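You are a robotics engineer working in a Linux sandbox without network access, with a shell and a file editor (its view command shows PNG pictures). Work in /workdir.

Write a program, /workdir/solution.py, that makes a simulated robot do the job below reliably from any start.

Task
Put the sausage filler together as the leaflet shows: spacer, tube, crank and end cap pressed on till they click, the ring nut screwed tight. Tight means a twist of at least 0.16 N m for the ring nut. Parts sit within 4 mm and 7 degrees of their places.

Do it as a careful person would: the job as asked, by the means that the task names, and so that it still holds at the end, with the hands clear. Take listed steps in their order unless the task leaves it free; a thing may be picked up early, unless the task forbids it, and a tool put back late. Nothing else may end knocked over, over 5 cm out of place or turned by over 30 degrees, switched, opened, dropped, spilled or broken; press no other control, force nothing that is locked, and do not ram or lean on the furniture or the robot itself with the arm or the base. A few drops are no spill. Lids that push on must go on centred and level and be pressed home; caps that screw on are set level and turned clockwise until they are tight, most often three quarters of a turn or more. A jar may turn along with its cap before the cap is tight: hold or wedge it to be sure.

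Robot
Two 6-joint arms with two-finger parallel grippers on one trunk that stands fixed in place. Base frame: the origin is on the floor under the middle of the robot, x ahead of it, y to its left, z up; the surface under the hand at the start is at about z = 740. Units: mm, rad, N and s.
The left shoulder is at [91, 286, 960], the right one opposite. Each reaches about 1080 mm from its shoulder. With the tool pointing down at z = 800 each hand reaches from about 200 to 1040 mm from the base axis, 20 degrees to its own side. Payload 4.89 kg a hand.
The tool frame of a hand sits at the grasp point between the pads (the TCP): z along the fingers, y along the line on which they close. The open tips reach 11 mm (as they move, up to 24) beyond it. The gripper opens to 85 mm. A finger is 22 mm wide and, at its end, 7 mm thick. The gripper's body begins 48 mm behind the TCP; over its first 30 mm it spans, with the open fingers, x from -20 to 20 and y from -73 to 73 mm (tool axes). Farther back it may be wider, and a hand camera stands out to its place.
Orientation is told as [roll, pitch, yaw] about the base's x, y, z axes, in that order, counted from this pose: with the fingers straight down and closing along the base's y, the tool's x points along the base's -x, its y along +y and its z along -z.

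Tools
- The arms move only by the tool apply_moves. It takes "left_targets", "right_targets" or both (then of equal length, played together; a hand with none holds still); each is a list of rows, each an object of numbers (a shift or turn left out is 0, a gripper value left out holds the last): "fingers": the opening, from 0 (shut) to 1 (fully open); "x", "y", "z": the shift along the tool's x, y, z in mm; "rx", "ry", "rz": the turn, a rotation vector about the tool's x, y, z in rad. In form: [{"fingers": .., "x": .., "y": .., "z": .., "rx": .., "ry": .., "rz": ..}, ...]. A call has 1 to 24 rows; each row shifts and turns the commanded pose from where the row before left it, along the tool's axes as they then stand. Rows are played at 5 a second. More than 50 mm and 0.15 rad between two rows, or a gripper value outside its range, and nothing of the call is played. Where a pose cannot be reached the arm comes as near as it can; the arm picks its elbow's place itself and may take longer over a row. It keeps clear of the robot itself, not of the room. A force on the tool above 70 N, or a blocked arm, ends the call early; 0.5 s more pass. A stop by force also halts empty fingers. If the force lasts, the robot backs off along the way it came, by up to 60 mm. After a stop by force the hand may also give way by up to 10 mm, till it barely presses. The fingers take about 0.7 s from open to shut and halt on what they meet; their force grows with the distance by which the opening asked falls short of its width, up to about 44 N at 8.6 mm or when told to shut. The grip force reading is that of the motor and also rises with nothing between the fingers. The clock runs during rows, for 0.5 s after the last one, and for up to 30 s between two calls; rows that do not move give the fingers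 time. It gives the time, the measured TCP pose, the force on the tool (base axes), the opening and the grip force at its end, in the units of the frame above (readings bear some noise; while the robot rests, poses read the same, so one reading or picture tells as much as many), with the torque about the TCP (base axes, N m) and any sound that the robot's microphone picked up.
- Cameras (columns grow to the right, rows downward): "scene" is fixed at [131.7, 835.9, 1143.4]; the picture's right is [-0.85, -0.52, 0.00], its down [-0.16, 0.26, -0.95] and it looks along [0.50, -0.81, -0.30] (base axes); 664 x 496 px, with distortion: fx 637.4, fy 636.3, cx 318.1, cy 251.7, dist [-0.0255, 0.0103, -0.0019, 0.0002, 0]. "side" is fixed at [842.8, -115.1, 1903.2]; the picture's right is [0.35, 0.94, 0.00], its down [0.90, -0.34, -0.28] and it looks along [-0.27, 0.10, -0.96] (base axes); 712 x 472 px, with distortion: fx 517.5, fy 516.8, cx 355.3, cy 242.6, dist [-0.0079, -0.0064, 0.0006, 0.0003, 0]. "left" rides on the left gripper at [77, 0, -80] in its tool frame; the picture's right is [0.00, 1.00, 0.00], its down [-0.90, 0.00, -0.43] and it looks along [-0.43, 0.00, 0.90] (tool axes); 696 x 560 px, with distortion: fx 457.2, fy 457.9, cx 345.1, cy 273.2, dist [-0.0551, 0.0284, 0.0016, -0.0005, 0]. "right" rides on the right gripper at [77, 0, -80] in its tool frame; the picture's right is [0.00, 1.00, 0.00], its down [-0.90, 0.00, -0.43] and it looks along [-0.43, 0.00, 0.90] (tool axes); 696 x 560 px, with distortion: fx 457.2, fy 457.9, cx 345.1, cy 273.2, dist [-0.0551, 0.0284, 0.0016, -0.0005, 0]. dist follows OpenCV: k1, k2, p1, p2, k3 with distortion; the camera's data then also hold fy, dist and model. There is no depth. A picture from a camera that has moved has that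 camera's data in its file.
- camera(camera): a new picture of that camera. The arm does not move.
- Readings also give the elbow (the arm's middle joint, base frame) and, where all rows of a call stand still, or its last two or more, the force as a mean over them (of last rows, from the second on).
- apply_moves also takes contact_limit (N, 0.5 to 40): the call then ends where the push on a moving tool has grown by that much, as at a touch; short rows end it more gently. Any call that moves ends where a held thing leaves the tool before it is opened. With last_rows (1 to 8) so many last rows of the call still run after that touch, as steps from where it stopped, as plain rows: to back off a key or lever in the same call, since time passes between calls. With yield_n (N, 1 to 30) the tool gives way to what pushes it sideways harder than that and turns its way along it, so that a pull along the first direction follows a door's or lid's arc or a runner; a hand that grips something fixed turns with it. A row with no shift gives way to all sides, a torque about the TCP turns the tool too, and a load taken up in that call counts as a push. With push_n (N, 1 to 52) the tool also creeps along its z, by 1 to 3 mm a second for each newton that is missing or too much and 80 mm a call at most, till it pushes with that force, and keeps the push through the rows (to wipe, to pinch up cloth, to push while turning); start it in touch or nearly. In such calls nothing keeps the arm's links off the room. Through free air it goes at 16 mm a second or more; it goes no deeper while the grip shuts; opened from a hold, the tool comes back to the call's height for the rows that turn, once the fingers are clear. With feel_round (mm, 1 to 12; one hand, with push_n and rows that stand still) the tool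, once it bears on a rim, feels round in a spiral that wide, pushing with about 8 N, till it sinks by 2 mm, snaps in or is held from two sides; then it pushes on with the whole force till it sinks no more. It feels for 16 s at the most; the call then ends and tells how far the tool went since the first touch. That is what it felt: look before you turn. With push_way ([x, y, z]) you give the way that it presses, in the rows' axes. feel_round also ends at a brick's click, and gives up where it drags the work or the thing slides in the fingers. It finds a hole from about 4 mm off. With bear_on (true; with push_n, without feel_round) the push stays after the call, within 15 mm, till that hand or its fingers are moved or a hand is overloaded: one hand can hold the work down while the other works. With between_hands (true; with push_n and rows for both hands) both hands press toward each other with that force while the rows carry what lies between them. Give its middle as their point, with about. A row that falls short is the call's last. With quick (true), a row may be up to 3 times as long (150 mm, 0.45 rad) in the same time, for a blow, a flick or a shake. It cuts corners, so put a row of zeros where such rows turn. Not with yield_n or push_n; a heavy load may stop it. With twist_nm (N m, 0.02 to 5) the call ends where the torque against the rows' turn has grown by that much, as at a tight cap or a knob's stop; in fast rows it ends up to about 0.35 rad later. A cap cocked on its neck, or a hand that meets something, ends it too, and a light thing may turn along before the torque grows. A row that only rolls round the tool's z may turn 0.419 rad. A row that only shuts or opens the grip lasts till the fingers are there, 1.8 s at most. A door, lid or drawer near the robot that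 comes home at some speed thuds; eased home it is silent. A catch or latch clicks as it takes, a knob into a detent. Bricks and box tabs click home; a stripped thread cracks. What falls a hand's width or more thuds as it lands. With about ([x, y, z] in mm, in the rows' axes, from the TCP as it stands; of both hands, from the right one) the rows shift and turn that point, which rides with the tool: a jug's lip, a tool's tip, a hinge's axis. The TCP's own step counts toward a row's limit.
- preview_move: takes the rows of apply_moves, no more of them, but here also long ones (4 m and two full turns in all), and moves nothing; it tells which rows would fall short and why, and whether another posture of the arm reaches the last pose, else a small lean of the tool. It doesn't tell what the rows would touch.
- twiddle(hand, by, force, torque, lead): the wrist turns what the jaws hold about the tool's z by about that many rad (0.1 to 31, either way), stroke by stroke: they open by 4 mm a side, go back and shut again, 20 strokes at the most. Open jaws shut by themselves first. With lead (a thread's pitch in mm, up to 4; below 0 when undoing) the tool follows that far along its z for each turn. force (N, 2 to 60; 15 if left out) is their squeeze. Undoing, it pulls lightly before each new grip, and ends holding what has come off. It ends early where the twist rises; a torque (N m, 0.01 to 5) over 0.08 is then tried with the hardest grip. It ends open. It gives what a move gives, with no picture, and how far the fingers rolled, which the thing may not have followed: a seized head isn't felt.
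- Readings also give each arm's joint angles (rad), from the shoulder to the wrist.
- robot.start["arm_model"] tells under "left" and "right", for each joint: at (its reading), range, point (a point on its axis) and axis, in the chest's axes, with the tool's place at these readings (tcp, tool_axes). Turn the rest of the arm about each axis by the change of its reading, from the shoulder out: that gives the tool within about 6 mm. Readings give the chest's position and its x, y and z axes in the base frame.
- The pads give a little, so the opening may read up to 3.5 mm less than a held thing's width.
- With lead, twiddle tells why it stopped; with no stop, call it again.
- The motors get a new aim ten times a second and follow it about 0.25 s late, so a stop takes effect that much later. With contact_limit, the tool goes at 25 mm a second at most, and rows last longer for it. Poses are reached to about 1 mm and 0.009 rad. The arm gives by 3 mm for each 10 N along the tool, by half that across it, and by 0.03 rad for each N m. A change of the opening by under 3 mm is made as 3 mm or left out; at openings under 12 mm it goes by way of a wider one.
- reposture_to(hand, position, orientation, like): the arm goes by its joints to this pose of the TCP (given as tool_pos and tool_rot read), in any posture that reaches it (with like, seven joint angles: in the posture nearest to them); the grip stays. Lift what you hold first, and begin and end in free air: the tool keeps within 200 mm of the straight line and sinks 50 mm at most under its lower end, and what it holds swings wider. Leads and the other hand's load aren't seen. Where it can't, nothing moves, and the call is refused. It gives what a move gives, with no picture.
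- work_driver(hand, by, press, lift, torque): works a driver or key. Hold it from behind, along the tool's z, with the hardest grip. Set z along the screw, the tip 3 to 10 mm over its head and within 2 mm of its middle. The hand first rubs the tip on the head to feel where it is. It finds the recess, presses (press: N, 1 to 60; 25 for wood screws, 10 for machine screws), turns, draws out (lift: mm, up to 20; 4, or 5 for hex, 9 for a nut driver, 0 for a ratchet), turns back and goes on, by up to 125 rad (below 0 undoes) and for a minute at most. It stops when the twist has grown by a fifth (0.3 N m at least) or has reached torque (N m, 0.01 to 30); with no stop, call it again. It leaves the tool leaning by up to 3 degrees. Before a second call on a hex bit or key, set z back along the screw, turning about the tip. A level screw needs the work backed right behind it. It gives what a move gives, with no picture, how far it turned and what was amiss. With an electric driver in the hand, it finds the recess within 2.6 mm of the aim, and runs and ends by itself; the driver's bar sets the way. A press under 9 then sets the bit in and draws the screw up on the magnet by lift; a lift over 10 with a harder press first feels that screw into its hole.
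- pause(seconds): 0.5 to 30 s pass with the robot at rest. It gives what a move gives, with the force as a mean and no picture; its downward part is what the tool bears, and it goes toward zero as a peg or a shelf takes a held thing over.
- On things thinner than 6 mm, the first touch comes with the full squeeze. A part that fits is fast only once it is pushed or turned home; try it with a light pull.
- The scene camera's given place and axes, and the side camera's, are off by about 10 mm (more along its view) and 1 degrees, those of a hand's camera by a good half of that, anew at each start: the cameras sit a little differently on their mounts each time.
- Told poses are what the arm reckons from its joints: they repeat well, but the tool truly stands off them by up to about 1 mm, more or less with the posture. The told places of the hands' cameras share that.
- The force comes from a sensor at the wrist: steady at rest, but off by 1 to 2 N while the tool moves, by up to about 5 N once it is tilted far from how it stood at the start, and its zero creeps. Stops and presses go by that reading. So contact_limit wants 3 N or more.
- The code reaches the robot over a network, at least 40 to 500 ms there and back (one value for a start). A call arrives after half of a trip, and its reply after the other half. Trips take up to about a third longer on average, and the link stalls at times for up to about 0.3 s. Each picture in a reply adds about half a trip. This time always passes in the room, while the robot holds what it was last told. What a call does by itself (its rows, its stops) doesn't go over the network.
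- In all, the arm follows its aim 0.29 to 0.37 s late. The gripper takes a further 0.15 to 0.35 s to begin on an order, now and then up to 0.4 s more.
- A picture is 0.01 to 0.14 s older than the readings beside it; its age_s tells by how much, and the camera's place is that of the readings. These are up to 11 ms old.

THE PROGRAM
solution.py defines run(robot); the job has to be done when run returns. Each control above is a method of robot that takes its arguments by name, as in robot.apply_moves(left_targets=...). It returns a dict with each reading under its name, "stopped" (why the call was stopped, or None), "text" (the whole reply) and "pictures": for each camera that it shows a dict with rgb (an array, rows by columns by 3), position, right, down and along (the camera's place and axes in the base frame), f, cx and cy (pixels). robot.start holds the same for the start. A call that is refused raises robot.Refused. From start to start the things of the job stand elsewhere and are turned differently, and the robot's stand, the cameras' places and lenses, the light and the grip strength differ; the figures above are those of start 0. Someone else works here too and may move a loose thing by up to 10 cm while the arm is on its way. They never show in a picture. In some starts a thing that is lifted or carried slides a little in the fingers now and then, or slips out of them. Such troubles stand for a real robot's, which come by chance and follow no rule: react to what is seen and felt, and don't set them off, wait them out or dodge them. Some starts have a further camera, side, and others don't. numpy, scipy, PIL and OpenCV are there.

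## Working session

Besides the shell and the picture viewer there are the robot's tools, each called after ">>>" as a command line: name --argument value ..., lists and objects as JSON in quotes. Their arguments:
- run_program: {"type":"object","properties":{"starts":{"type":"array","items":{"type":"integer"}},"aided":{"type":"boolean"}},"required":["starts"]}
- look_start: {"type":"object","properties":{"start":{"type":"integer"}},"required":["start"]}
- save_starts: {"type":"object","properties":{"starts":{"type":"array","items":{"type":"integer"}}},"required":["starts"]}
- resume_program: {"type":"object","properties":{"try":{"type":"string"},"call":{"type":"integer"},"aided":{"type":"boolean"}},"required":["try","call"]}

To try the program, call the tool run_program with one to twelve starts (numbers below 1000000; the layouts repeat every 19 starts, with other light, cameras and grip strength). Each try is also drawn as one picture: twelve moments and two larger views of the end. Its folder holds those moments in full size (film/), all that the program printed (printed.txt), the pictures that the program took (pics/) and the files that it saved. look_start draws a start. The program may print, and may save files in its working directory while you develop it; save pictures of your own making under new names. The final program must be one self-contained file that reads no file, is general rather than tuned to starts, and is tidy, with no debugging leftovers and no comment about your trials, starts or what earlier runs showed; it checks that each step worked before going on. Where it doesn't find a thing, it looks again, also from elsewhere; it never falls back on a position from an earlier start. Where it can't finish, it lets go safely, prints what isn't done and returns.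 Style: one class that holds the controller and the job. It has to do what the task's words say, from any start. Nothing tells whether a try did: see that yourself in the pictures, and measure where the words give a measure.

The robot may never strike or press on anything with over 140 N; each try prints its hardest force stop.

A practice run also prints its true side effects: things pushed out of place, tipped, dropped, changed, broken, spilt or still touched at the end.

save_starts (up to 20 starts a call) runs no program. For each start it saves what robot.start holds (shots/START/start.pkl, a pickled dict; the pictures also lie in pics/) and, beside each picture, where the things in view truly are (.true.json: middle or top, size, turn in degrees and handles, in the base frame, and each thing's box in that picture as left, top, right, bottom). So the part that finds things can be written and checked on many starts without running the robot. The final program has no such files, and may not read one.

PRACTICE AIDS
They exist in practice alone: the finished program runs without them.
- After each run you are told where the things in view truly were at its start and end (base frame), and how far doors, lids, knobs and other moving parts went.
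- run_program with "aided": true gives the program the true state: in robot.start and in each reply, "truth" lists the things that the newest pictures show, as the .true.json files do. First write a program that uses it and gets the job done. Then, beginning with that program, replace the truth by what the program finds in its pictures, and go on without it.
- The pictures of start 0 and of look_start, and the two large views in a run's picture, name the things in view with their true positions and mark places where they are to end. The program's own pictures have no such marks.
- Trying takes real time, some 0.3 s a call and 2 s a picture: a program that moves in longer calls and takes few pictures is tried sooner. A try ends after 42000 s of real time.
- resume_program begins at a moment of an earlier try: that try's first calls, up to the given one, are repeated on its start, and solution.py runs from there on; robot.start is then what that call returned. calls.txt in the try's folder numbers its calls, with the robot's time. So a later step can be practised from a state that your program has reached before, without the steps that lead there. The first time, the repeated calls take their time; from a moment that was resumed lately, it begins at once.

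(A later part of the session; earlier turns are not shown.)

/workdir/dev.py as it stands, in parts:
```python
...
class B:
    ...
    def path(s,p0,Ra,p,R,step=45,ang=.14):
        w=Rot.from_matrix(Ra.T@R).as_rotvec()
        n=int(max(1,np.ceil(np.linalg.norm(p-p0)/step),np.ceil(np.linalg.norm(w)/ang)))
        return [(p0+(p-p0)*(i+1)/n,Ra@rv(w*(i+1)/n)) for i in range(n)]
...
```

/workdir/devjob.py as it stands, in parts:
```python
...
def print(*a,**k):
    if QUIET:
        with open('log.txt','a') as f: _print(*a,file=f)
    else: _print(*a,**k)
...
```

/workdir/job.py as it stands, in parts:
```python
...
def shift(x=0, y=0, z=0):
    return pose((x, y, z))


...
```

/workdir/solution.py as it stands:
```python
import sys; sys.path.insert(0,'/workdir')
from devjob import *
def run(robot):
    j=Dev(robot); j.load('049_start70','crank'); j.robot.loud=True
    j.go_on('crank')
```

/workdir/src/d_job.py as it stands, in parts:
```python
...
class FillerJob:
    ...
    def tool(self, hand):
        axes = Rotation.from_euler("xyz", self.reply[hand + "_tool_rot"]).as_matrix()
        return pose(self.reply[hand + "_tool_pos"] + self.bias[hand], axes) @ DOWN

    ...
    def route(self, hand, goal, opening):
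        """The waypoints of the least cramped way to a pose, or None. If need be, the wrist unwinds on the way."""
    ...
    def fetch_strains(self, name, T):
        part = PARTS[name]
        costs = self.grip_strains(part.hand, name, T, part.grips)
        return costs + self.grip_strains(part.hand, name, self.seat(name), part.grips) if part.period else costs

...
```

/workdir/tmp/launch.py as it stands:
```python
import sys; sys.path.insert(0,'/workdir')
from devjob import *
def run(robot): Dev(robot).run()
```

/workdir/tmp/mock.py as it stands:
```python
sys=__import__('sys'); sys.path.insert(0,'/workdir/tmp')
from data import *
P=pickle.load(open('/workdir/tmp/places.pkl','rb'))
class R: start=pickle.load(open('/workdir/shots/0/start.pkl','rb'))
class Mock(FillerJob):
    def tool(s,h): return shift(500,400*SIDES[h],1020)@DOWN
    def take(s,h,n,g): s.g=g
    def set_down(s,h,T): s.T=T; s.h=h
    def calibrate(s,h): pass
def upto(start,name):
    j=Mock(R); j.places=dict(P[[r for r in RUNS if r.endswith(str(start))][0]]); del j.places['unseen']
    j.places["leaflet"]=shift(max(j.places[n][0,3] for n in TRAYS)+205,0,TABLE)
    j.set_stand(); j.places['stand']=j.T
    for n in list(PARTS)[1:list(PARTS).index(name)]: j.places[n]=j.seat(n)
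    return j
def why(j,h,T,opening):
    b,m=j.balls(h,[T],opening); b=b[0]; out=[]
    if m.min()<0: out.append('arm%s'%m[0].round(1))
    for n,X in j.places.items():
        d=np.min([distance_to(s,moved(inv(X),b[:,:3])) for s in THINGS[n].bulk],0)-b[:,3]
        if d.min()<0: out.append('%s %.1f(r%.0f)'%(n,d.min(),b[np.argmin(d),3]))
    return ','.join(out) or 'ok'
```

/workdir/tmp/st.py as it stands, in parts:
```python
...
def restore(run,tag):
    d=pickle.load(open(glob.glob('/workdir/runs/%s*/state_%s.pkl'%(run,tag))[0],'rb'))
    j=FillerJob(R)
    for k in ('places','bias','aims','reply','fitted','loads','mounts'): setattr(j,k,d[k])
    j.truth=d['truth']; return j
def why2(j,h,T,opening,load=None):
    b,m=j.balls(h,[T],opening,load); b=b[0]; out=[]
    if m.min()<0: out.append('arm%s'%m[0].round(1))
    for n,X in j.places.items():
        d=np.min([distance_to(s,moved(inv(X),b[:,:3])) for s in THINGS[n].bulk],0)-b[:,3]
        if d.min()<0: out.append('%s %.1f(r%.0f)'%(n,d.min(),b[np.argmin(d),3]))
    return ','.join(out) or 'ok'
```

```bash
cd /workdir && grep -v "fit[0-9]" runs/050_start70/log.txt | cut -c1-220 | tail -30; grep -A3 "HOLD_AUGER" runs/049_start{59,69,71,72,73,74}/log.txt | grep went
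```

```text
  #448 t1158.2 r 16  [498.2, -400.3, 1020.5] F [0.1, 0.8, 0.4] T [-0.1, 0.06, 0.01] w 35.9  
  #449 t1163.0 l 20  [663.5, -65.2, 971.7] F [-0.1, 1.1, 0.5] T [-0.15, -0.02, 0.03] w 0.0  
15 True
  #450 t1166.4 r 13  [557.1, -103.3, 933.2] F [-0.2, -2.1, -2.8] T [0.34, -0.3, 0.28] w 85.3  
before [('bar', [-6.0, 875.0], 90), ('aug', [-19.0, 867.0], 90), ('thr', [-55.0, 866.0], 90), ('cra', [-91.0, 831.0], 90), ('end', [-85.0, 867.0], 90)]
  #453 t1168.8 l 1  [663.4, -65.4, 971.9] F [-0.29, 0.34, -0.28] T [-0.02, -0.04, 0.03] w 0.0  
  #454 t1170.9 l 7  [663.5, -65.7, 914.3] F [0.04, 0.8, -0.12] T [-0.13, 0.01, 0.03] w 0.0  
  #455 t1174.1 l 12 {'contact_limit': 6} [663.4, -65.6, 901.8] F [-0.2, 0.6, 1.3] T [-0.07, -0.01, 0.01] w 0.0 stopped in row 12 (left hand): CONTACT 
touch [('bar', [-6.0, 875.0], 90), ('aug', [-20.0, 867.0], 90), ('thr', [-55.0, 866.0], 90), ('cra', [-91.0, 831.0], 90), ('end', [-85.0, 867.0], 90)]
  #458 t1176.8 l 3 {'push_n': 50, 'bear_on': True} [663.7, -68.8, 899.3] F [-2.76, -2.76, 18.52] T [0.0, 0.05, 0.04] w 0.0  
bear [('bar', [-9.0, 875.0], 87), ('aug', [-23.0, 867.0], 95), ('thr', [-58.0, 863.0], 95), ('cra', [-91.0, 826.0], 95), ('end', [-88.0, 862.0], 95)]
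[663.4, -69.7, 898.4] [-6.49 -6.4  47.28]
wait0 [('bar', [-9.0, 875.0], 86), ('aug', [-23.0, 867.0], 95), ('thr', [-59.0, 863.0], 95), ('cra', [-91.0, 825.0], 95), ('end', [-89.0, 861.0], 95)]
[663.5, -69.7, 898.4] [-6.37 -6.51 47.17]
wait1 [('bar', [-9.0, 875.0], 86), ('aug', [-23.0, 867.0], 95), ('thr', [-59.0, 863.0], 95), ('cra', [-91.0, 825.0], 95), ('end', [-89.0, 861.0], 95)]
[663.6, -69.8, 898.4] [-6.66 -5.45 47.73]
wait2 [('bar', [-9.0, 875.0], 86), ('aug', [-23.0, 867.0], 95), ('thr', [-59.0, 863.0], 95), ('cra', [-91.0, 825.0], 95), ('end', [-89.0, 861.0], 95)]
runs/049_start59/log.txt-  went 6.5
runs/049_start59/log.txt-  went 3.5
runs/049_start69/log.txt-  went 6.5
runs/049_start69/log.txt-  went 3.5
runs/049_start71/log.txt-  went 6.5
runs/049_start71/log.txt-  went 3.1
runs/049_start72/log.txt-  went 6.5
runs/049_start72/log.txt-  went 3.9
runs/049_start73/log.txt-  went 6.0
runs/049_start73/log.txt-  went 3.5
runs/049_start74/log.txt-  went 6.9
runs/049_start74/log.txt-  went 4.4
```

```bash
cd /workdir && cp tmp/launch.py solution.py
```

```text
(no output)
```

>>> run_program --starts '[82,75,66,64,63,76]' --aided true

```text
start 82: the program ran to its end; ended at 1232 s after 593 calls; force stops 0; side effects: none; picture: runs/053_start82/film.png
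truly, at the start (base frame, mm): filler stand middle [828.0, -46.0, 790.0], turned -101.0 degrees; filler barrel middle [934.0, -257.0, 807.0], turned -85.0 degrees; lock pin middle [764.0, 195.0, 763.0], turned -90.0 degrees; feed auger middle [961.0, 246.0, 767.0], turned 0.0 degrees; thrust collar middle [699.0, -261.0, 749.0], turned 119.0 degrees; feed hopper middle [907.0, -418.0, 768.0], turned -53.0 degrees; meat pusher middle [810.0, -537.0, 785.0], turned 46.0 degrees; star spacer middle [894.0, 329.0, 752.0], turned -132.0 degrees; sausage tube middle [817.0, 427.0, 757.0], turned 108.0 degrees; ring nut middle [883.0, 229.0, 759.0], turned 115.0 degrees; hand crank middle [805.0, -267.0, 756.0], turned -51.0 degrees; end cap middle [713.0, -340.0, 753.0], turned -18.0 degrees; orange tray middle [848.0, -319.0, 755.0], turned -87.0 degrees
truly, at the end (base frame, mm): filler stand middle [733.0, -5.0, 790.0], turned -90.0 degrees; filler barrel middle [733.0, -10.0, 875.0], turned -92.0 degrees; lock pin middle [726.0, -6.0, 823.0], turned -90.0 degrees; feed auger middle [733.0, -24.0, 867.0], turned 0.0 degrees; thrust collar middle [733.0, -59.0, 866.0], turned 0.0 degrees; feed hopper middle [734.0, -14.0, 944.0], turned -22.0 degrees; meat pusher middle [734.0, -14.0, 943.0], turned 66.0 degrees; star spacer middle [734.0, 37.0, 868.0], turned 0.0 degrees; sausage tube middle [734.0, 75.0, 868.0], turned 180.0 degrees; ring nut middle [734.0, 37.0, 868.0], turned 180.0 degrees; hand crank middle [726.0, -95.0, 832.0], turned 180.0 degrees; end cap middle [733.0, -88.0, 867.0], turned 180.0 degrees
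Trouble: the barrel does not go on.
Trouble: the spacer does not go on.
Trouble: the spacer does not go on.
Trouble: the fingers did not get round the thrust collar.
The filler is put together.

start 75: the program ran to its end; ended at 971 s after 458 calls; force stops 0; side effects: none; picture: runs/053_start75/film.png
truly, at the start (base frame, mm): filler stand middle [801.0, -34.0, 790.0], turned -4.0 degrees; filler barrel middle [890.0, -329.0, 807.0], turned -89.0 degrees; lock pin middle [711.0, 127.0, 763.0], turned -90.0 degrees; feed auger middle [909.0, 177.0, 767.0], turned 0.0 degrees; thrust collar middle [720.0, -384.0, 749.0], turned -73.0 degrees; feed hopper middle [915.0, -582.0, 764.0], turned 112.0 degrees; meat pusher middle [691.0, -475.0, 789.0], turned -135.0 degrees; star spacer middle [830.0, 273.0, 752.0], turned -63.0 degrees; sausage tube middle [811.0, 175.0, 761.0], turned 62.0 degrees; ring nut middle [676.0, 213.0, 759.0], turned -82.0 degrees; hand crank middle [718.0, -592.0, 752.0], turned 6.0 degrees; end cap middle [657.0, -337.0, 753.0], turned -90.0 degrees; green tray middle [805.0, 187.0, 754.0], turned -90.0 degrees
truly, at the end (base frame, mm): filler stand middle [682.0, -63.0, 790.0], turned -90.0 degrees; filler barrel middle [683.0, -67.0, 875.0], turned -89.0 degrees; lock pin middle [675.0, -63.0, 823.0], turned -89.0 degrees; feed auger middle [683.0, -81.0, 867.0], turned 0.0 degrees; thrust collar middle [683.0, -117.0, 866.0], turned 180.0 degrees; feed hopper middle [682.0, -71.0, 944.0], turned 161.0 degrees; meat pusher middle [683.0, -71.0, 943.0], turned -114.0 degrees; star spacer middle [683.0, -21.0, 868.0], turned 0.0 degrees; sausage tube middle [682.0, 18.0, 868.0], turned -180.0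 degrees; ring nut middle [683.0, -20.0, 868.0], turned 0.0 degrees; hand crank middle [683.0, -153.0, 831.0], turned 178.0 degrees; end cap middle [683.0, -145.0, 867.0], turned 0.0 degrees; orange tray middle [800.0, -386.0, 755.0], turned -90.0 degrees
The filler is put together.

start 66: the program ran to its end; ended at 639 s after 312 calls; force stops 0; side effects: none; picture: runs/053_start66/film.png
truly, at the start (base frame, mm): filler stand middle [722.0, 42.0, 790.0], turned 10.0 degrees; filler barrel middle [797.0, -249.0, 807.0], turned -89.0 degrees; lock pin middle [616.0, 238.0, 763.0], turned -90.0 degrees; feed auger middle [814.0, 288.0, 767.0], turned 0.0 degrees; thrust collar middle [718.0, -303.0, 749.0], turned 111.0 degrees; feed hopper middle [802.0, -373.0, 768.0], turned -90.0 degrees; meat pusher middle [691.0, -411.0, 789.0], turned 136.0 degrees; star spacer middle [733.0, 329.0, 752.0], turned 154.0 degrees; sausage tube middle [741.0, 482.0, 756.0], turned 63.0 degrees; ring nut middle [580.0, 349.0, 759.0], turned -170.0 degrees; hand crank middle [652.0, -315.0, 756.0], turned 30.0 degrees; end cap middle [772.0, -472.0, 749.0], turned -14.0 degrees; green tray middle [709.0, 297.0, 754.0], turned -90.0 degrees; orange tray middle [707.0, -305.0, 755.0], turned -90.0 degrees
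truly, at the end (base frame, mm): filler stand middle [661.0, 0.0, 790.0], turned -90.0 degrees; filler barrel middle [661.0, -4.0, 875.0], turned 90.0 degrees; lock pin middle [653.0, 0.0, 823.0], turned -90.0 degrees; feed auger middle [661.0, -19.0, 867.0], turned 1.0 degrees; thrust collar middle [718.0, -303.0, 749.0], turned 111.0 degrees; feed hopper middle [802.0, -373.0, 768.0], turned -90.0 degrees; meat pusher middle [691.0, -411.0, 789.0], turned 136.0 degrees; star spacer middle [660.0, 42.0, 868.0], turned -179.0 degrees; sausage tube middle [660.0, 80.0, 868.0], turned -179.0 degrees; ring nut middle [660.0, 43.0, 868.0], turned 1.0 degrees; hand crank middle [652.0, -315.0, 756.0], turned 30.0 degrees; end cap middle [772.0, -472.0, 749.0], turned -14.0 degrees; green tray middle [708.0, 297.0, 754.0], turned -90.0 degrees; orange tray middle [707.0, -305.0, 755.0], turned -90.0 degrees
Trouble: the right hand has no free way.
Trouble: the right hand has no free way.
Trouble: the right hand has no free way.
Trouble: the right hand has no free way.
Trouble: the right hand has no free way.
Trouble: the right hand has no free way.
Not done: thrust collar, crank, end cap, hopper, pusher.

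start 64: the program ran to its end; ended at 1144 s after 481 calls; force stops 0; side effects: none; picture: runs/053_start64/film.png
truly, at the start (base frame, mm): filler stand middle [859.0, 65.0, 790.0], turned 31.0 degrees; filler barrel middle [947.0, -199.0, 807.0], turned -89.0 degrees; lock pin middle [753.0, 314.0, 763.0], turned -94.0 degrees; feed auger middle [953.0, 352.0, 767.0], turned -4.0 degrees; thrust collar middle [728.0, -195.0, 749.0], turned 85.0 degrees; feed hopper middle [913.0, -432.0, 764.0], turned 116.0 degrees; meat pusher middle [904.0, -291.0, 789.0], turned 144.0 degrees; star spacer middle [934.0, 463.0, 752.0], turned 119.0 degrees; sausage tube middle [848.0, 373.0, 761.0], turned -52.0 degrees; ring nut middle [776.0, 469.0, 759.0], turned 65.0 degrees; hand crank middle [733.0, -326.0, 756.0], turned -102.0 degrees; end cap middle [900.0, -169.0, 753.0], turned 96.0 degrees
truly, at the end (base frame, mm): filler stand middle [736.0, -19.0, 790.0], turned -90.0 degrees; filler barrel middle [737.0, -24.0, 875.0], turned -93.0 degrees; lock pin middle [728.0, -20.0, 823.0], turned -90.0 degrees; feed auger middle [737.0, -38.0, 867.0], turned 0.0 degrees; thrust collar middle [737.0, -73.0, 866.0], turned 0.0 degrees; feed hopper middle [736.0, -27.0, 944.0], turned 145.0 degrees; meat pusher middle [737.0, -27.0, 943.0], turned 170.0 degrees; star spacer middle [737.0, 23.0, 868.0], turned -180.0 degrees; sausage tube middle [737.0, 61.0, 868.0], turned -180.0 degrees; ring nut middle [737.0, 23.0, 868.0], turned -180.0 degrees; hand crank middle [729.0, -109.0, 832.0], turned -180.0 degrees; end cap middle [737.0, -102.0, 867.0], turned 0.0 degrees; green tray middle [850.0, 367.0, 754.0], turned -94.0 degrees
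Trouble: the tube is not where it was.
The filler is put together.

start 63: the program ran to its end; ended at 997 s after 461 calls; force stops 0; side effects: none; picture: runs/053_start63/film.png
truly, at the start (base frame, mm): filler stand middle [828.0, -46.0, 790.0], turned -101.0 degrees; filler barrel middle [934.0, -257.0, 807.0], turned -85.0 degrees; lock pin middle [764.0, 195.0, 763.0], turned -90.0 degrees; feed auger middle [961.0, 246.0, 767.0], turned 0.0 degrees; thrust collar middle [699.0, -261.0, 749.0], turned 119.0 degrees; feed hopper middle [907.0, -418.0, 768.0], turned -53.0 degrees; meat pusher middle [810.0, -537.0, 785.0], turned 46.0 degrees; star spacer middle [894.0, 329.0, 752.0], turned -132.0 degrees; sausage tube middle [817.0, 427.0, 757.0], turned 108.0 degrees; ring nut middle [883.0, 229.0, 759.0], turned 115.0 degrees; hand crank middle [805.0, -267.0, 756.0], turned -51.0 degrees; end cap middle [713.0, -340.0, 753.0], turned -18.0 degrees
truly, at the end (base frame, mm): filler stand middle [732.0, -2.0, 790.0], turned -90.0 degrees; filler barrel middle [733.0, -6.0, 875.0], turned -92.0 degrees; lock pin middle [725.0, -2.0, 823.0], turned -89.0 degrees; feed auger middle [733.0, -20.0, 867.0], turned 0.0 degrees; thrust collar middle [733.0, -56.0, 866.0], turned 0.0 degrees; feed hopper middle [733.0, -10.0, 944.0], turned -23.0 degrees; meat pusher middle [732.0, -11.0, 943.0], turned 90.0 degrees; star spacer middle [732.0, 40.0, 868.0], turned 0.0 degrees; sausage tube middle [732.0, 78.0, 868.0], turned -180.0 degrees; ring nut middle [732.0, 41.0, 868.0], turned -180.0 degrees; hand crank middle [727.0, -92.0, 832.0], turned 180.0 degrees; end cap middle [733.0, -85.0, 867.0], turned -180.0 degrees
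The filler is put together.

start 76: the program ran to its end; ended at 1244 s after 501 calls; force stops 0; side effects: none; picture: runs/053_start76/film.png
truly, at the start (base frame, mm): filler stand middle [590.0, 46.0, 790.0], turned 91.0 degrees; filler barrel middle [745.0, -235.0, 807.0], turned -86.0 degrees; lock pin middle [549.0, 225.0, 763.0], turned -89.0 degrees; feed auger middle [745.0, 280.0, 767.0], turned 1.0 degrees; thrust collar middle [644.0, -367.0, 749.0], turned -90.0 degrees; feed hopper middle [653.0, -490.0, 764.0], turned -87.0 degrees; meat pusher middle [554.0, -220.0, 789.0], turned -106.0 degrees; star spacer middle [680.0, 475.0, 748.0], turned -104.0 degrees; sausage tube middle [638.0, 261.0, 761.0], turned -138.0 degrees; ring nut middle [553.0, 385.0, 759.0], turned 109.0 degrees; hand crank middle [640.0, -211.0, 756.0], turned 166.0 degrees; end cap middle [527.0, -381.0, 753.0], turned 144.0 degrees; green tray middle [641.0, 287.0, 754.0], turned -89.0 degrees; napkin middle [874.0, 576.0, 765.0], its own corners [[912.0, 621.0, 741.0], [751.0, 593.0, 748.0], [905.0, 506.0, 776.0], [996.0, 531.0, 742.0]], 21% lying open; orange tray middle [658.0, -295.0, 755.0], turned -87.0 degrees
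truly, at the end (base frame, mm): filler stand middle [658.0, 15.0, 790.0], turned -90.0 degrees; filler barrel middle [659.0, 10.0, 875.0], turned -89.0 degrees; lock pin middle [650.0, 14.0, 823.0], turned -89.0 degrees; feed auger middle [659.0, -5.0, 867.0], turned 0.0 degrees; feed hopper middle [658.0, 6.0, 944.0], turned -78.0 degrees; meat pusher middle [658.0, 7.0, 943.0], turned -74.0 degrees; star spacer middle [659.0, 57.0, 868.0], turned 0.0 degrees; sausage tube middle [659.0, 95.0, 868.0], turned 180.0 degrees; ring nut middle [659.0, 57.0, 868.0], turned 0.0 degrees; hand crank middle [661.0, -76.0, 831.0], turned 0.0 degrees; end cap middle [659.0, -69.0, 867.0], turned 180.0 degrees; green tray middle [640.0, 287.0, 754.0], turned -89.0 degrees; orange tray middle [658.0, -295.0, 755.0], turned -87.0 degrees
Trouble: the tube is not where it was.
Trouble: the hopper has slipped out of the fingers.
The filler is put together.
```

```bash
cd /workdir && python brief.py 053; grep -v "fit[0-9]" runs/053_start66/log.txt | cut -c1-200 | tail -50
```

```text
053_start63 lay The filler is put together.
053_start64 tube is not where it was. <2x #1 0.82(859,380,761 t101) true [859,380,761] t101> lay The filler is put together.
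053_start66 right hand has no free way. x6 Not done: thrust collar, crank, end cap, hopper, pusher.
053_start75 lay The filler is put together.
053_start76 tube is not where it was. <2x #1 0.86(656,242,761 t101) true [656,242,761] t101> lay hopper has slipped out of fingers. <2x #3 0.79(647,-493,764 t0) true [647,-492,764] t0> The filler is put together.
053_start82 barrel does not go on. spacer does not go on. x2 fingers did not get round thrust collar. <2x #1 0.83(757,-305,750 t0) true [757,-304,749] t0> lay The filler is put together.
#212 t410 SLIDE tube
  #213 t412.1 l 9 {'contact_limit': 6} [648.8, 70.0, 881.5] F [-0.8, 3.2, 2.2] T [-0.17, 0.07, -0.14] w 26.7 stopped in row 9 (left hand): CONTACT 
  gap 2.6
#213 t412 SQUEEZE tube
#213 t412 TOUCH right barrel 0
  #218 t421.7 r 8 {'contact_limit': 6} [652.9, -73.0, 875.0] F [1.5, -2.6, -1.9] T [0.36, -0.09, 0.35] w 22.5 stopped in row 8 (right hand): CONTACT 
  went 1.7
  #222 t429.1 l 6  [648.7, 69.3, 882.1] F [-1.77, 26.52, 1.6] T [0.06, 0.09, 0.08] w 26.7  {'heard': 'snap'}
  #222 t429.1 r 6  [654.5, -72.0, 874.1] F [-1.83, -31.23, 1.15] T [0.26, -0.08, 0.32] w 22.8  {'heard': 'snap'}
#227 t438 RELEASE left
== saved tube call 229 t 440.1
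#229 t440 PUT_ON ring nut
#230 t444 FETCH ring nut
#230 t444 TAKE left ring nut
  width 57.9
#238 t461 OFFER ring nut
#244 t472 SLIDE ring nut
  #247 t484.0 l 24 {'contact_limit': 6} [658.7, 59.2, 874.1] F [-0.2, 1.9, -1.0] T [-0.12, -0.03, 0.1] w 57.9 stopped in row 22 (left hand): CONTACT 
  gap 5.8
#247 t484 SCREW
  #289 t592.1 l 8 {'twist_nm': 0.5} [663.0, 53.2, 872.1] F [1.3, -0.9, -3.4] T [-0.01, 0.22, 0.1] w 58.5 stopped in row 4 (left hand): the torque grew by the amount asked 
#295 t604 RELEASE left
== saved ring nut call 297 t 607.1
#297 t607 PUT_ON thrust collar
#298 t612 FETCH thrust collar
#298 t612 TAKE right thrust collar
!! Trouble: the right hand has no free way.
#300 t617 PUT_ON thrust collar
#301 t620 FETCH thrust collar
#301 t620 TAKE right thrust collar
!! Trouble: the right hand has no free way.
#303 t621 PUT_ON thrust collar
#303 t621 FETCH thrust collar
#303 t621 TAKE right thrust collar
!! Trouble: the right hand has no free way.
#305 t624 PUT_ON thrust collar
#305 t624 FETCH thrust collar
#305 t624 TAKE right thrust collar
!! Trouble: the right hand has no free way.
#307 t627 PUT_ON thrust collar
#307 t627 FETCH thrust collar
#307 t627 TAKE right thrust collar
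!! Trouble: the right hand has no free way.
#309 t630 PUT_ON thrust collar
#309 t630 FETCH thrust collar
#309 t630 TAKE right thrust collar
!! Trouble: the right hand has no free way.
== saved thrust collar call 311 t 632.8
== saved put_back call 311 t 632.8
!! Not done: thrust collar, crank, end cap, hopper, pusher.
```

```bash
cd /workdir && cat tmp/st.py; cat src/a_geometry.py
```

```text
sys=__import__('sys'); sys.path.insert(0,'/workdir/tmp')
from mock import *
def restore(run,tag):
    d=pickle.load(open(glob.glob('/workdir/runs/%s*/state_%s.pkl'%(run,tag))[0],'rb'))
    j=FillerJob(R)
    for k in ('places','bias','aims','reply','fitted','loads','mounts'): setattr(j,k,d[k])
    j.truth=d['truth']; return j
def why2(j,h,T,opening,load=None):
    b,m=j.balls(h,[T],opening,load); b=b[0]; out=[]
    if m.min()<0: out.append('arm%s'%m[0].round(1))
    for n,X in j.places.items():
        d=np.min([distance_to(s,moved(inv(X),b[:,:3])) for s in THINGS[n].bulk],0)-b[:,3]
        if d.min()<0: out.append('%s %.1f(r%.0f)'%(n,d.min(),b[np.argmin(d),3]))
    return ','.join(out) or 'ok'
"""Puts the sausage filler together, step by step as its leaflet shows.

Every part has a small solid model. The hand cameras find the parts by matching the models' edges, and the same
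models keep the hands clear of what lies about. Lengths are in mm, and angles in degrees unless they are the robot's.
"""
import functools
import itertools
from types import SimpleNamespace as Data

import cv2
import numpy as np
from scipy.optimize import least_squares
from scipy.spatial import cKDTree
from scipy.spatial.transform import Rotation

EX, EY, EZ = np.eye(3)
SAME = np.eye(4)
TABLE = 740


# ---------------------------------------------------------------- poses (4 x 4)

def length(v):
    return np.linalg.norm(v, axis=-1)


def unit(v):
    return np.asarray(v, float) / (length(v)[..., None] + 1e-12)


def pose(place=(0, 0, 0), axes=np.eye(3)):
    T = np.eye(4)
    T[:3, :3], T[:3, 3] = axes, place
    return T


def shift(x=0, y=0, z=0):
    return pose((x, y, z))


def turn(axis, degrees):
    return pose(axes=cv2.Rodrigues(np.radians(degrees) * unit(axis))[0])


def twist(v):
    """The pose for a shift and a rotation vector."""
    return pose(v[:3], cv2.Rodrigues(np.array(v[3:], float))[0])


def untwist(T):
    return np.r_[T[:3, 3], Rotation.from_matrix(T[:3, :3]).as_rotvec()]


def inv(T):
    return pose(-T[:3, :3].T @ T[:3, 3], T[:3, :3].T)


def moved(T, points):
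    return np.asarray(points, float) @ T[:3, :3].T + T[:3, 3]


def frame(z, y, place=(0, 0, 0)):
    """The pose with this z axis and with its y axis as near as can be to y."""
    z = unit(z)
    x = unit(np.cross(y, z))
    return pose(place, np.c_[x, np.cross(z, x), z])


def angle(a, b):
    return np.degrees(np.arccos(np.clip(unit(a) @ unit(b), -1, 1)))


def heading(v):
    return np.degrees(np.arctan2(v[1], v[0]))


def along_path(start, waypoints, stride=45.0, swing=0.14):
    """The poses on straight lines from start through the waypoints, at most a stride and a swing (rad) apart."""
    poses = []
    for end in waypoints:
        step = untwist(inv(start) @ end)
        count = int(max(length(step[:3]) / stride, length(step[3:]) / swing)) + 1
        poses += [start @ twist(step * (i + 1) / count) for i in range(count)]
        start = end
    return poses


# ---------------------------------------------------------------- solids

def changed(data, **news):
    return Data(**{**vars(data), **news})


def lathe(section, at=SAME, soft=()):
    """A turned solid round the z of `at`; the soft corners of its (r, z) section show no edge."""
    a = np.array(section, float)
    b = np.roll(a, -1, 0)
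    normals = unit((b - a)[:, ::-1] * (1, -1))
    normals *= np.sign(np.sum(a[:, 0] * b[:, 1] - a[:, 1] * b[:, 0]))
    return Data(kind="lathe", a=a, b=b, normals=normals, at=at, back=inv(at), soft=soft)


def block(x, y, z, at=SAME):
    lo, hi = np.sort(np.array([x, y, z], float)).T
    return Data(kind="block", lo=lo, hi=hi, at=at, back=inv(at))


def ring(radius, at):
    """A circle that shows as an edge and fills no room."""
    return Data(kind="ring", radius=radius, at=at, back=inv(at))


def circle_samples(r, z, step):
    count = max(12, int(2 * np.pi * r / step))
    t = np.arange(count) * 2 * np.pi / count
    return np.c_[r * np.cos(t), r * np.sin(t), z + 0 * t], np.c_[-np.sin(t), np.cos(t), 0 * t]


def line_samples(p, q, step):
    count = int(length(q - p) / step + 0.5)
    return p + (np.arange(count)[:, None] + 0.5) / max(count, 1) * (q - p), np.tile(unit(q - p), (count, 1))


def solid_edges(solid, eye, step):
    """Points and tangents on the edges and outlines of a solid, for an eye at this place."""
    eye = moved(solid.back, eye)
    runs = []
    if solid.kind == "ring":
        runs.append(circle_samples(solid.radius, 0, step))
    elif solid.kind == "lathe":
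        far, bearing = np.hypot(*eye[:2]), np.arctan2(eye[1], eye[0])
        for i, ((r, z), (r2, z2), (nr, nz)) in enumerate(zip(solid.a, solid.b, solid.normals)):
            if r > 0:
                points, tangents = circle_samples(r, z, step)
                if i in solid.soft:
                    facing = solid.normals[[i - 1, i]] @ [points[:, :2] @ eye[:2] / r - r, eye[2] - points[:, 2]]
                    edge = facing[0] * facing[1] < 0
                    points, tangents = points[edge], tangents[edge]
                runs.append((points, tangents))
            if nr > 0.05:
                cosine = (r * nr - nz * (eye[2] - z)) / (nr * max(far, 1e-6))
                for side in (-1, 1) if abs(cosine) < 1 else ():
                    t = bearing + side * np.arccos(cosine)
                    out = np.array([np.cos(t), np.sin(t), 0])
                    runs.append(line_samples(r * out + z * EZ, r2 * out + z2 * EZ, step))
    else:
        for axis, high in itertools.product(range(3), ((0, 0), (0, 1), (1, 0), (1, 1))):
            p, q = (np.where(np.insert(high, axis, end), solid.hi, solid.lo) for end in (0, 1))
            runs.append(line_samples(p, q, step))
    points, tangents = (np.vstack(run) for run in zip(*runs))
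    return moved(solid.at, points), tangents @ solid.at[:3, :3].T


def hidden_by(solid, points, eye):
    """Which of the points the solid hides from the eye."""
    if solid.kind == "ring":
        return np.zeros(len(points), bool)
    p = moved(solid.back, points)
    d = moved(solid.back, eye) - p
    far, d = length(d), unit(d) + 1e-12
    if solid.kind == "block":
        t = np.sort([(solid.lo + 0.02 - p) / d, (solid.hi - 0.02 - p) / d], 0)
        return np.minimum(t[1].min(1), far) > np.maximum(t[0].max(1), 0.3)
    nr, nz = solid.normals.T
    offset = np.sum(solid.normals * solid.a, 1) - nz * p[:, 2:]
    slope = -nz * d[:, 2:]
    a = nr ** 2 * np.sum(d[:, :2] ** 2, 1)[:, None] - slope ** 2 + 1e-14
    b = nr ** 2 * np.sum(d[:, :2] * p[:, :2], 1)[:, None] - slope * offset
    c = nr ** 2 * np.sum(p[:, :2] ** 2, 1)[:, None] - offset ** 2
    square = np.where(nr == 0, 0, b * b - a * c)
    lo, hi = np.minimum(solid.a, solid.b) - 1e-3, np.maximum(solid.a, solid.b) + 1e-3
    hidden = np.zeros(len(p), bool)
    for sign in (-1, 1):
        t = (-b + sign * np.sqrt(np.abs(square))) / a
        r = np.hypot(p[:, :1] + t * d[:, :1], p[:, 1:2] + t * d[:, 1:2])
        z = p[:, 2:] + t * d[:, 2:]
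        hidden |= np.any((square >= 0) & (t > 0.3) & (t < far[:, None]) & (r >= lo[:, 0]) & (r <= hi[:, 0])
                         & (z >= lo[:, 1]) & (z <= hi[:, 1]), 1)
    return hidden


def distance_to(solid, points):
    """How far the points are from a solid; below zero inside it."""
    if solid.kind == "ring":
        return np.full(len(points), np.inf)
    p = moved(solid.back, points)
    if solid.kind == "block":
        out = np.maximum(solid.lo - p, p - solid.hi)
        return length(np.maximum(out, 0)) + np.minimum(out.max(1), 0)
    p = np.c_[length(p[:, :2]), p[:, 2]][:, None]
    run = solid.b - solid.a
    t = np.clip(np.sum((p - solid.a) * run, 2) / np.sum(run * run, 1), 0, 1)
    crossed = (((solid.a[:, 1] > p[..., 1]) != (solid.b[:, 1] > p[..., 1]))
               & (solid.a[:, 0] + (p[..., 1] - solid.a[:, 1]) * run[:, 0] / (run[:, 1] + 1e-12) > p[..., 0]))
    return length(p - solid.a - t[..., None] * run).min(1) * np.where(crossed.sum(1) % 2, -1, 1)


def shape(solids, hull=()):
    """A thing made of solids. Those of its hull fill room and hide what is behind them, but show no edges."""
    bulk = [*solids, *hull]
    cloud = np.vstack([solid_edges(changed(solid, soft=()), eye, 7.0)[0] for solid in bulk for eye in 1e4 * np.eye(3)])
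    cloud = cloud[np.unique(np.round(cloud / 3), axis=0, return_index=True)[1]]
    middle = (cloud.min(0) + cloud.max(0)) / 2
    return Data(solids=solids, bulk=bulk, cloud=cloud, middle=middle, radius=length(cloud - middle).max() + 5)


def joined(items):
    """One shape from several, each at its pose."""
    def placed(solid, T):
        return changed(solid, at=T @ solid.at, back=inv(T @ solid.at))

    return shape([placed(solid, T) for thing, T in items for solid in thing.solids],
                 [placed(solid, T) for thing, T in items for solid in thing.bulk[len(thing.solids):]])
```

```bash
cd /workdir && cat src/c_models.py
```

```text
# ---------------------------------------------------------------- the robot's body

SIDES = {"left": 1, "right": -1}
DOWN = frame(-EZ, EY)
CAMERA = frame((-0.43, 0, 0.903), (-1, 0, 0), (77, 0, -80))
GIVE = np.array([0.15, 0.15, 0.3])    # mm per N along the tool's axes


def tip_reach(opening):
    """How far the fingertips stand out beyond the tool's origin."""
    return np.interp(opening, (0, 25, 45, 60, 72, 85), (24.1, 23.9, 21.7, 19.1, 15.8, 10.7))


def hand_shape(opening):
    half, tip = opening / 2, tip_reach(opening)
    solids = [block((-21, 21), (-39, 39), (-85, -47)), lathe([(0, -270), (41, -270), (41, -84), (0, -84)])]
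    for s in (-1, 1):
        solids += [block((-12, 12), (s * (half - 1), s * (half + 8)), (tip - 39, tip + 1)),
                   block((-15, 15), (s * (half + 2), s * (half + 18)), (tip - 50, tip - 8)),
                   block((-20, 20), (s * (0.5 * half + 7), s * (0.45 * half + 55)), (tip - 100, tip - 43))]
    return shape(solids)


def hand_balls(opening):
    """Balls (x, y, z, radius) that fill the hand, in the tool's frame."""
    half, tip = opening / 2, tip_reach(opening)
    balls = [(0, -18, -68, 22), (0, 18, -68, 22), (0, 0, -105, 45), (0, 0, -150, 44), (0, 0, -195, 44),
             (-40, 0, -103, 25), (55, 0, -105, 18), (83, 0, -92, 27)]
    for s in (-1, 1):
        balls += [(x, s * (half + 3.2), tip - z, 3.1) for x in (-8, -2.7, 2.7, 8) for z in (3, 8, 14, 21, 29)]
        balls += [(x, s * (half + 10), tip - z, 7) for x in (-6, 6) for z in (17, 30, 44)]
        balls += [(x, s * (0.47 * half + y), tip - z, 11) for x in (-9, 9) for y in (20, 43) for z in (54, 76)]
    return np.array(balls)


def posture(hand, poses):
    """For tool poses: how far the arm is from its limits (above zero is inside), and balls that fill its wrist."""
    side = SIDES[hand]
    x, y, z, place = np.moveaxis(np.asarray(poses)[:, :3], 2, 0)
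    wrist = place - 242 * z
    out = wrist - (60, 420 * side, 960)
    pan = np.arctan2(out[:, 1], out[:, 0]) + side * np.arcsin(np.minimum(134 / length(out[:, :2]), 1))
    across = np.c_[-np.sin(pan), np.cos(pan), 0 * pan]
    link = np.cross(z, across)
    bend, link = length(link), unit(link)
    stretch = length(out - 100 * link + 134 * side * across)
    roll = np.arctan2(np.sum(y * link, 1), -np.sum(x * link, 1))
    margins = np.c_[(805 - stretch) / 60, (stretch - 190) / 40, (wrist[:, 0] - 355) / 20, (bend - 0.3) / 0.1,
                    (2.98 - np.abs(roll)) / 0.25]
    centres = [wrist + 15 * link, *(wrist - 100 * link + side * k * across for k in (-10, 65, 140))]
    return margins, np.stack([np.c_[centre, np.full(len(centre), 68)] for centre in centres], 1)


# ---------------------------------------------------------------- the parts

TRAY_FLOOR = 4
AXIAL = frame(EX, EY)


def grip(lean, z, width, pad, spare=14, turns=range(0, 360, 15), at=SAME):
    """A way to take a part across the z of `at`, turned about it by any of the turns.

    The hand leans from that axis toward its x, the camera trailing. The axis' point z lies on a point of the pads:
    pad tells how far that is from their middle and from their tips.
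    """
    lean = np.radians(lean)
    tool = frame((-np.sin(lean), 0, -np.cos(lean)), EY, (0, 0, z)) @ shift(-pad[0], 0, pad[1] - tip_reach(width))
    return [Data(tool=at @ turn(EZ, a) @ tool, unturned=at @ tool, point=moved(at, (0, 0, z)), way=-at[:3, 2],
                 width=width, opening=width + spare) for a in turns]


def across(z, width, depth, leans=(90, 60), **options):
    """Grips round the point z of a part's axis, with the hand leaning toward either end."""
    return [g for flip in (0, 180) for lean in leans
            for g in grip(lean, 0, width, (0, depth), at=shift(z=z) @ turn(EX, flip), **options)]


def squat(height, width):
    """Grips on a short round part, whichever way up it is."""
    inset = max(0, 26 - width) + 1
    return [*across(height / 2, width, 5, (90,)),
            *(g for at in (SAME, shift(z=height) @ turn(EX, 180))
              for g in (*grip(0, 2, width, (0, 0), at=at), *grip(30, 2, width, CORNER, at=at),
                        *grip(60, 1.5 + inset, width, (inset - 11, 0), at=at)))]


def part(solids, hull=(), hand=None, seat=SAME, entry=0, stop=0, clicks=False, grips=(), handles=(), shoves=(),
         rests=(SAME,), laid_out=1, period=0, tint=None):
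    """A part of the filler, in a frame in which it goes on along -z.

    seat is its pose in the barrel's frame, entry how far from there it first meets the others, and stop how near the
    fingers can bring it. It is put on with one of its grips and pushed further with one of its shoves; its handles
    only serve to lay it down anew. The rests are its ways to lie, the handiest first; it is laid out on one of the
    first laid_out of them. period is the turn about z after which it is the same again (0 for a round part). A tint
    weighs the logs of red, green and blue, and tells what their sum should be at least.
    """
    thing = shape(solids, hull)
    rests = [grounded(thing, T) for T in rests]
    handles = [*handles, *grips]
    for handle in handles:
        handle.level = handle.tool if period else handle.unturned
        balls = hand_balls(handle.opening)
        handle.rank = min([len(rests)] + [i for i, T in enumerate(rests) if T[2] @ handle.level[:, 2] < -0.3
                                          and np.all(moved(T @ handle.level, balls[:, :3])[:, 2] > balls[:, 3] - 1)])
    return Data(**vars(thing), hand=hand, seat=seat, entry=entry, stop=stop, clicks=clicks, grips=grips,
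                handles=handles, shoves=shoves, rests=rests, laid_out=rests[:laid_out], period=period, tint=tint)


def grounded(thing, T):
    """The pose T, shifted so that the thing stands over the origin."""
    return shift(*-moved(T, thing.middle)[:2], -moved(T, thing.cloud)[:, 2].min()) @ T


def tumbles(thing, step):
    """A part's rests, and all the ways in which it may lean on something, some degrees apart."""
    return [*thing.rests, *(grounded(thing, turn(EY, -tilt) @ turn(EZ, roll)) for tilt in np.arange(0, 181, step)
                            for roll in np.arange(0, thing.period or 1, step / max(np.sin(np.radians(tilt)), 0.01)))]


def tray(hand, cradles):
    rims = [*(block((162.5 * s, 164.6 * s), (-115, 115), (4, 12)) for s in (-1, 1)),
            *(block((-145, 145), (132.3 * s, 134.6 * s), (4, 12)) for s in (-1, 1))]
    return part(rims, [block((-163, 163), (-133, 133), (0, TRAY_FLOOR)), *cradles], hand, period=40)


def at_front(x):
    return frame(-EX, EY, (x, 0, 0))


def at_rear(x):
    return frame(EX, -EY, (x, 0, 0))


CORNER = (-11, 0)
ON_STAND = shift(4, 0, 128.5)    # the barrel's frame, seen from the stand
LABEL = [(x, -44, 14) for x in range(-45, 45)]
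NECK = shift(x=4)
PITCH = 2.5
HANDLE = shift(x=73)
LYING = turn(EY, -90)
ANY_WAY_UP = [SAME, LYING, turn(EY, 180)]
PARTS = {
    "stand": part(
        [block((-79.8, 79.8), (-64.8, 64.8), (6.9, 13.7)), block((-20, 20), (-20, 20), (13.7, 70)),
         *(block((12.7 * s, 20 * s), (-20, 20), (70, 100)) for s in (-1, 1)),
         *(block((-12.7, 12.7), (12.7 * s, 20 * s), (70, 100)) for s in (-1, 1)),
         *(ring(3.5, frame(EY, EZ, (0, 20.03 * s, 84))) for s in (-1, 1))],
        hull=[block((-76, 76), (-61, 61), (0, 7))], seat=inv(ON_STAND), period=180, tint=(1, -1, 0, 0.6),
        grips=[g for lean in (0, 20) for g in grip(lean, 78, 40, (0, 18), 30, range(0, 360, 90))]),
    "barrel": part(
        [lathe([(17.6, -44), (22.5, -44), (23, -42), (23, 32.4), (23, 44), (6.5, 44), (6.5, 32.4), (17.6, 32.4)],
               AXIAL, soft=(2,)),
         lathe([(16, 10), (20, 10), (20, 69.5), (17, 69.5), (16, 68.5)], NECK),
         block((-22, 14), (-16, 16), (-28.5, -22)), block((-16, 8), (-12, 12), (-54, -28.5))],
        hull=[block((-14, 6), (-10, 10), (-56.5, -54))], hand="right", entry=28, period=360,
        rests=[turn(EX, -92.5), turn(EY, 90), turn(EX, 92.5), LYING],
        grips=[g for lean in (0, 15, 30, 47, 60) for g in grip(lean, 50, 40, (0, 15), 24, range(0, 360, 30), NECK)],
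        handles=[g for lean in (90, 55) for g in grip(lean, 38, 45, (0, 8), 16, range(0, 360, 30), at_front(0))],
        shoves=grip(44, 0, 22, CORNER, at=at_rear(44))),
    "lock pin": part(
        [lathe([(0, 0), (1.2, 0), (3, 4), (3, 46), (10, 46), (10, 64), (8, 66), (0, 66)], soft=(2,))],
        hand="left", seat=frame(-EY, -EX, (-4, 26, -44.5)), entry=46, rests=[LYING, turn(EY, 180)],
        grips=grip(60, 50.6, 20, (11, 6), 12), handles=[*across(56, 20, 4, (90,)), *across(30, 6, 2, (55,))],
        stop=20, shoves=grip(60, 69, 0, (-8, 3), 0)),
    "auger": part(
        [lathe([(0, 0), (3, 0), (3, 9), (4.4, 9), (4.4, 23), (6, 23), (6, 47), (16.5, 47), (16.5, 50), (9, 50),
                (9, 115.3), (4, 115.3), (4, 128), (0, 128)])],
        hull=[lathe([(0, 50.5), (17, 50.5), (17, 114), (0, 114)])],
        hand="left", seat=at_front(79), entry=123, rests=[LYING],
        grips=grip(90, 87, 34, (0, 8), 16, range(0, 360, 10)),
        handles=[*across(64, 34, 6, (90, 60)), *across(100, 34, 6, (90, 60))], stop=51,
        shoves=grip(90, 128, 0, (-11, 7), 0)),
    "spacer": part(
        [lathe([(14.5, 0), (17.2, 0), (17.2, 6), (22.5, 6), (22.5, 16), (15.3, 16), (14.5, 15.2)]),
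         lathe([(5.4, 0), (7.7, 0), (7.7, 6.4), (5.4, 6.4)])],
        hand="left", seat=at_front(-38.3), entry=11, clicks=True, rests=ANY_WAY_UP,
        grips=grip(44, 6.3, 45, CORNER), handles=squat(16, 45), shoves=grip(44, 16, 30, CORNER), tint=(-1, 0, 1, 0)),
    "tube": part(
        [lathe([(11, 0), (14, 0), (14, 8.4), (22.5, 8.4), (22.5, 10.7), (13.7, 10.7), (9.5, 76), (7.3, 76)])],
        hand="left", seat=at_front(-46.3), entry=9, clicks=True, rests=[SAME, turn(EY, -101)],
        grips=[*grip(90, 27, 25.5, (0, 8), 14, range(0, 360, 10)), *grip(44, 14, 26.5, CORNER)],
        handles=[*across(27, 25.5, 8, (90,)), *across(45, 23.5, 6, (90, 60, 40))], laid_out=2,
        shoves=grip(44, 10.7, 32, CORNER)),
    "ring nut": part(
        [lathe([(16.6, 26), (27.7, 26), (27.7, 30), (16.6, 30)]), ring(23.4, shift(z=-0.1)), ring(28.8, shift(z=-0.1))],
        hull=[lathe([(23.5, 0), (30, 0), (30, 28), (23.5, 28)])],
        hand="left", seat=at_front(-32.5), entry=90, rests=ANY_WAY_UP, grips=grip(45, 4, 58.5, CORNER, 17),
        handles=squat(30, 58.5)),
    "thrust collar": part(
        [lathe([(6.9, 0.8), (7.7, 0), (13, 0), (13, 11), (7.7, 11), (6.9, 10.2)])],
        hand="right", seat=at_rear(44), entry=35, rests=ANY_WAY_UP, grips=grip(44, 1.3, 26, CORNER),
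        handles=squat(11, 26), tint=(-1, 1, 0, 0)),
    "crank": part(
        [lathe([(5.1, 0), (12, 0), (12, 13.5), (5.1, 13.5)]), block((10, 84), (-6, 6), (1, 9)),
         lathe([(0, 9), (6.7, 9), (10.4, 41), (9.1, 57), (7, 60), (0, 60)], HANDLE, soft=(2, 3, 4))],
        hand="right", seat=at_rear(55.5) @ turn(EZ, 180), entry=24, period=360, clicks=True, laid_out=3,
        rests=[SAME, turn(EY, 3.5) @ turn(EX, 86), turn(EY, 3.5) @ turn(EX, -86)],
        grips=grip(44, 1.8, 24, CORNER, 14, (150, 165, 180, 195, 210)),
        handles=[*(g for lean in (35, 45, 55, 65, 90, -90) for side in (90, 270)
                   for g in grip(lean, 40, 21, (5, 5), 14, range(side - 20, side + 21, 10), HANDLE)),
                 *(g for roll, width in ((0, 12), (90, 8), (180, 12), (270, 8)) for lean in (0, 25)
                   for g in grip(lean, 0, width, (0, 2), 14, (0, 180), shift(40, 0, 5) @ turn(EX, roll)))]),
    "end cap": part(
        [lathe([(0, 9), (3.8, 9), (3.8, 0), (11, 0), (11, 16), (9, 18), (0, 18)])],
        hand="right", seat=at_rear(70), entry=9, clicks=True, rests=ANY_WAY_UP, grips=grip(44, 3, 22, CORNER),
        handles=squat(18, 22), shoves=grip(44, 18, 0, CORNER), tint=(-0.33, -0.33, -0.33, -4.3)),
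    "hopper": part(
        [lathe([(20.5, 0), (23.5, 0), (23.5, 18), (52.2, 30), (52.2, 48), (49.6, 48), (49.6, 32), (25.6, 21),
                (17, 21), (16, 20), (16, 18), (20.5, 18)])],
        hand="right", seat=NECK @ shift(z=51.5), entry=18, rests=[SAME, turn(EY, -46), LYING, turn(EY, 180)],
        grips=[g for a in range(0, 360, 15) for side in (-1, 1) for lean in (0, 20)
               for g in grip(lean, 41, 3.5, (0, 6), 20, (0,), turn(EZ, a) @ shift(y=50.5 * side))],
        handles=grip(60, -17, 47, CORNER, at=turn(EX, 180))),
    "pusher": part(
        [lathe([(0, 0), (14, 0), (15, 2), (15, 44), (21, 44), (21, 49), (11, 49), (11, 77), (14, 82), (14, 89),
                (11, 91), (0, 91)], soft=(1, 2, 7, 8, 9, 10))],
        hand="right", seat=NECK @ shift(z=29.5), entry=43, rests=[SAME, turn(EY, -82)],
        grips=[*(g for lean in (0, 20) for g in grip(lean, 85, 28, (0, 12), 20, range(0, 360, 30))),
               *grip(55, 85, 28, (0, 6), 16)],
        handles=[*across(25, 30, 6), *across(85, 28, 6, (90,))]),
}
CRADLED = {
    "lock pin": ("green tray", shift(-60, -60, 23) @ LYING),
    "auger": ("green tray", shift(104.5, -73, 27) @ turn(EZ, -90) @ LYING),
    "barrel": ("orange tray", shift(90, 56, 61.5) @ turn(EZ, -89)),
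}
TRAYS = {
    "green tray": tray("left", [block((-22, 0), (-half, half), (z - 4, z + 4), CRADLED[name][1]) for name, half, z in (
        ("lock pin", 14.4, 56.4), ("lock pin", 7.4, 10.3), ("auger", 21.7, 56.8), ("auger", 21.7, 104.7))]),
    "orange tray": tray("right", [block((-29, 21), (-25, 25), (-60, -31), CRADLED["barrel"][1])]),
}
THINGS = {
    **PARTS, **TRAYS,
    "table": shape([block((0, 1600), (-1000, 1000), (-60, 0))]),
    "leaflet": shape([block((0, 200), (-600, 600), (0, 330), turn(EY, 30))]),    # all the room that it may take
    "unseen": shape([block((300, 1200), (-800, 800), (0, 135))]),               # where parts not yet found may be
}
ROOM = ("table", "leaflet", "unseen")
```

```bash
cd /workdir && cat > tmp/t11.py <<'EOF'
sys=__import__('sys'); sys.path.insert(0,'/workdir/tmp')
from st import *
j=restore('053_start66','thrust_collar')
n='thrust collar'; T=j.places[n]; p=PARTS[n]
c=j.fetch_strains(n,T); i=np.argmin(c); g=p.grips[i]; print(np.sort(c)[:8], g.opening, (T@g.tool).round(2))
print('tool',j.tool('right').round(2), j.reply['right_joint angles'])
for o in (g.opening,85):
    for b in (0,20,50,70,100): print(o,b,why2(j,'right',T@g.tool@shift(z=-b),o))
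    print(j.route('right',T@g.tool@shift(z=-50),o) is not None)
print(why2(j,'right',j.tool('right'),85))
EOF
./py tmp/t11.py
```

```text
[1.71 2.36  inf  inf  inf  inf  inf  inf] 40 [[   0.62    0.5     0.6   711.48]
 [   0.36   -0.87    0.35 -306.09]
 [   0.69    0.     -0.72  770.05]
 [   0.      0.      0.      1.  ]]
tool [[   0.86    0.5    -0.09  726.68]
 [   0.49   -0.87   -0.05 -297.51]
 [  -0.11    0.     -0.99  831.28]
 [   0.      0.      0.      1.  ]] [0.002, 0.66, 0.0, 1.491, 2.056, 1.627, 2.628]
40 0 ok
40 20 ok
40 50 ok
40 70 ok
40 100 ok
True
85 0 ok
85 20 pusher -8.0(r11)
85 50 pusher -8.0(r11)
85 70 ok
85 100 ok
False
ok
```

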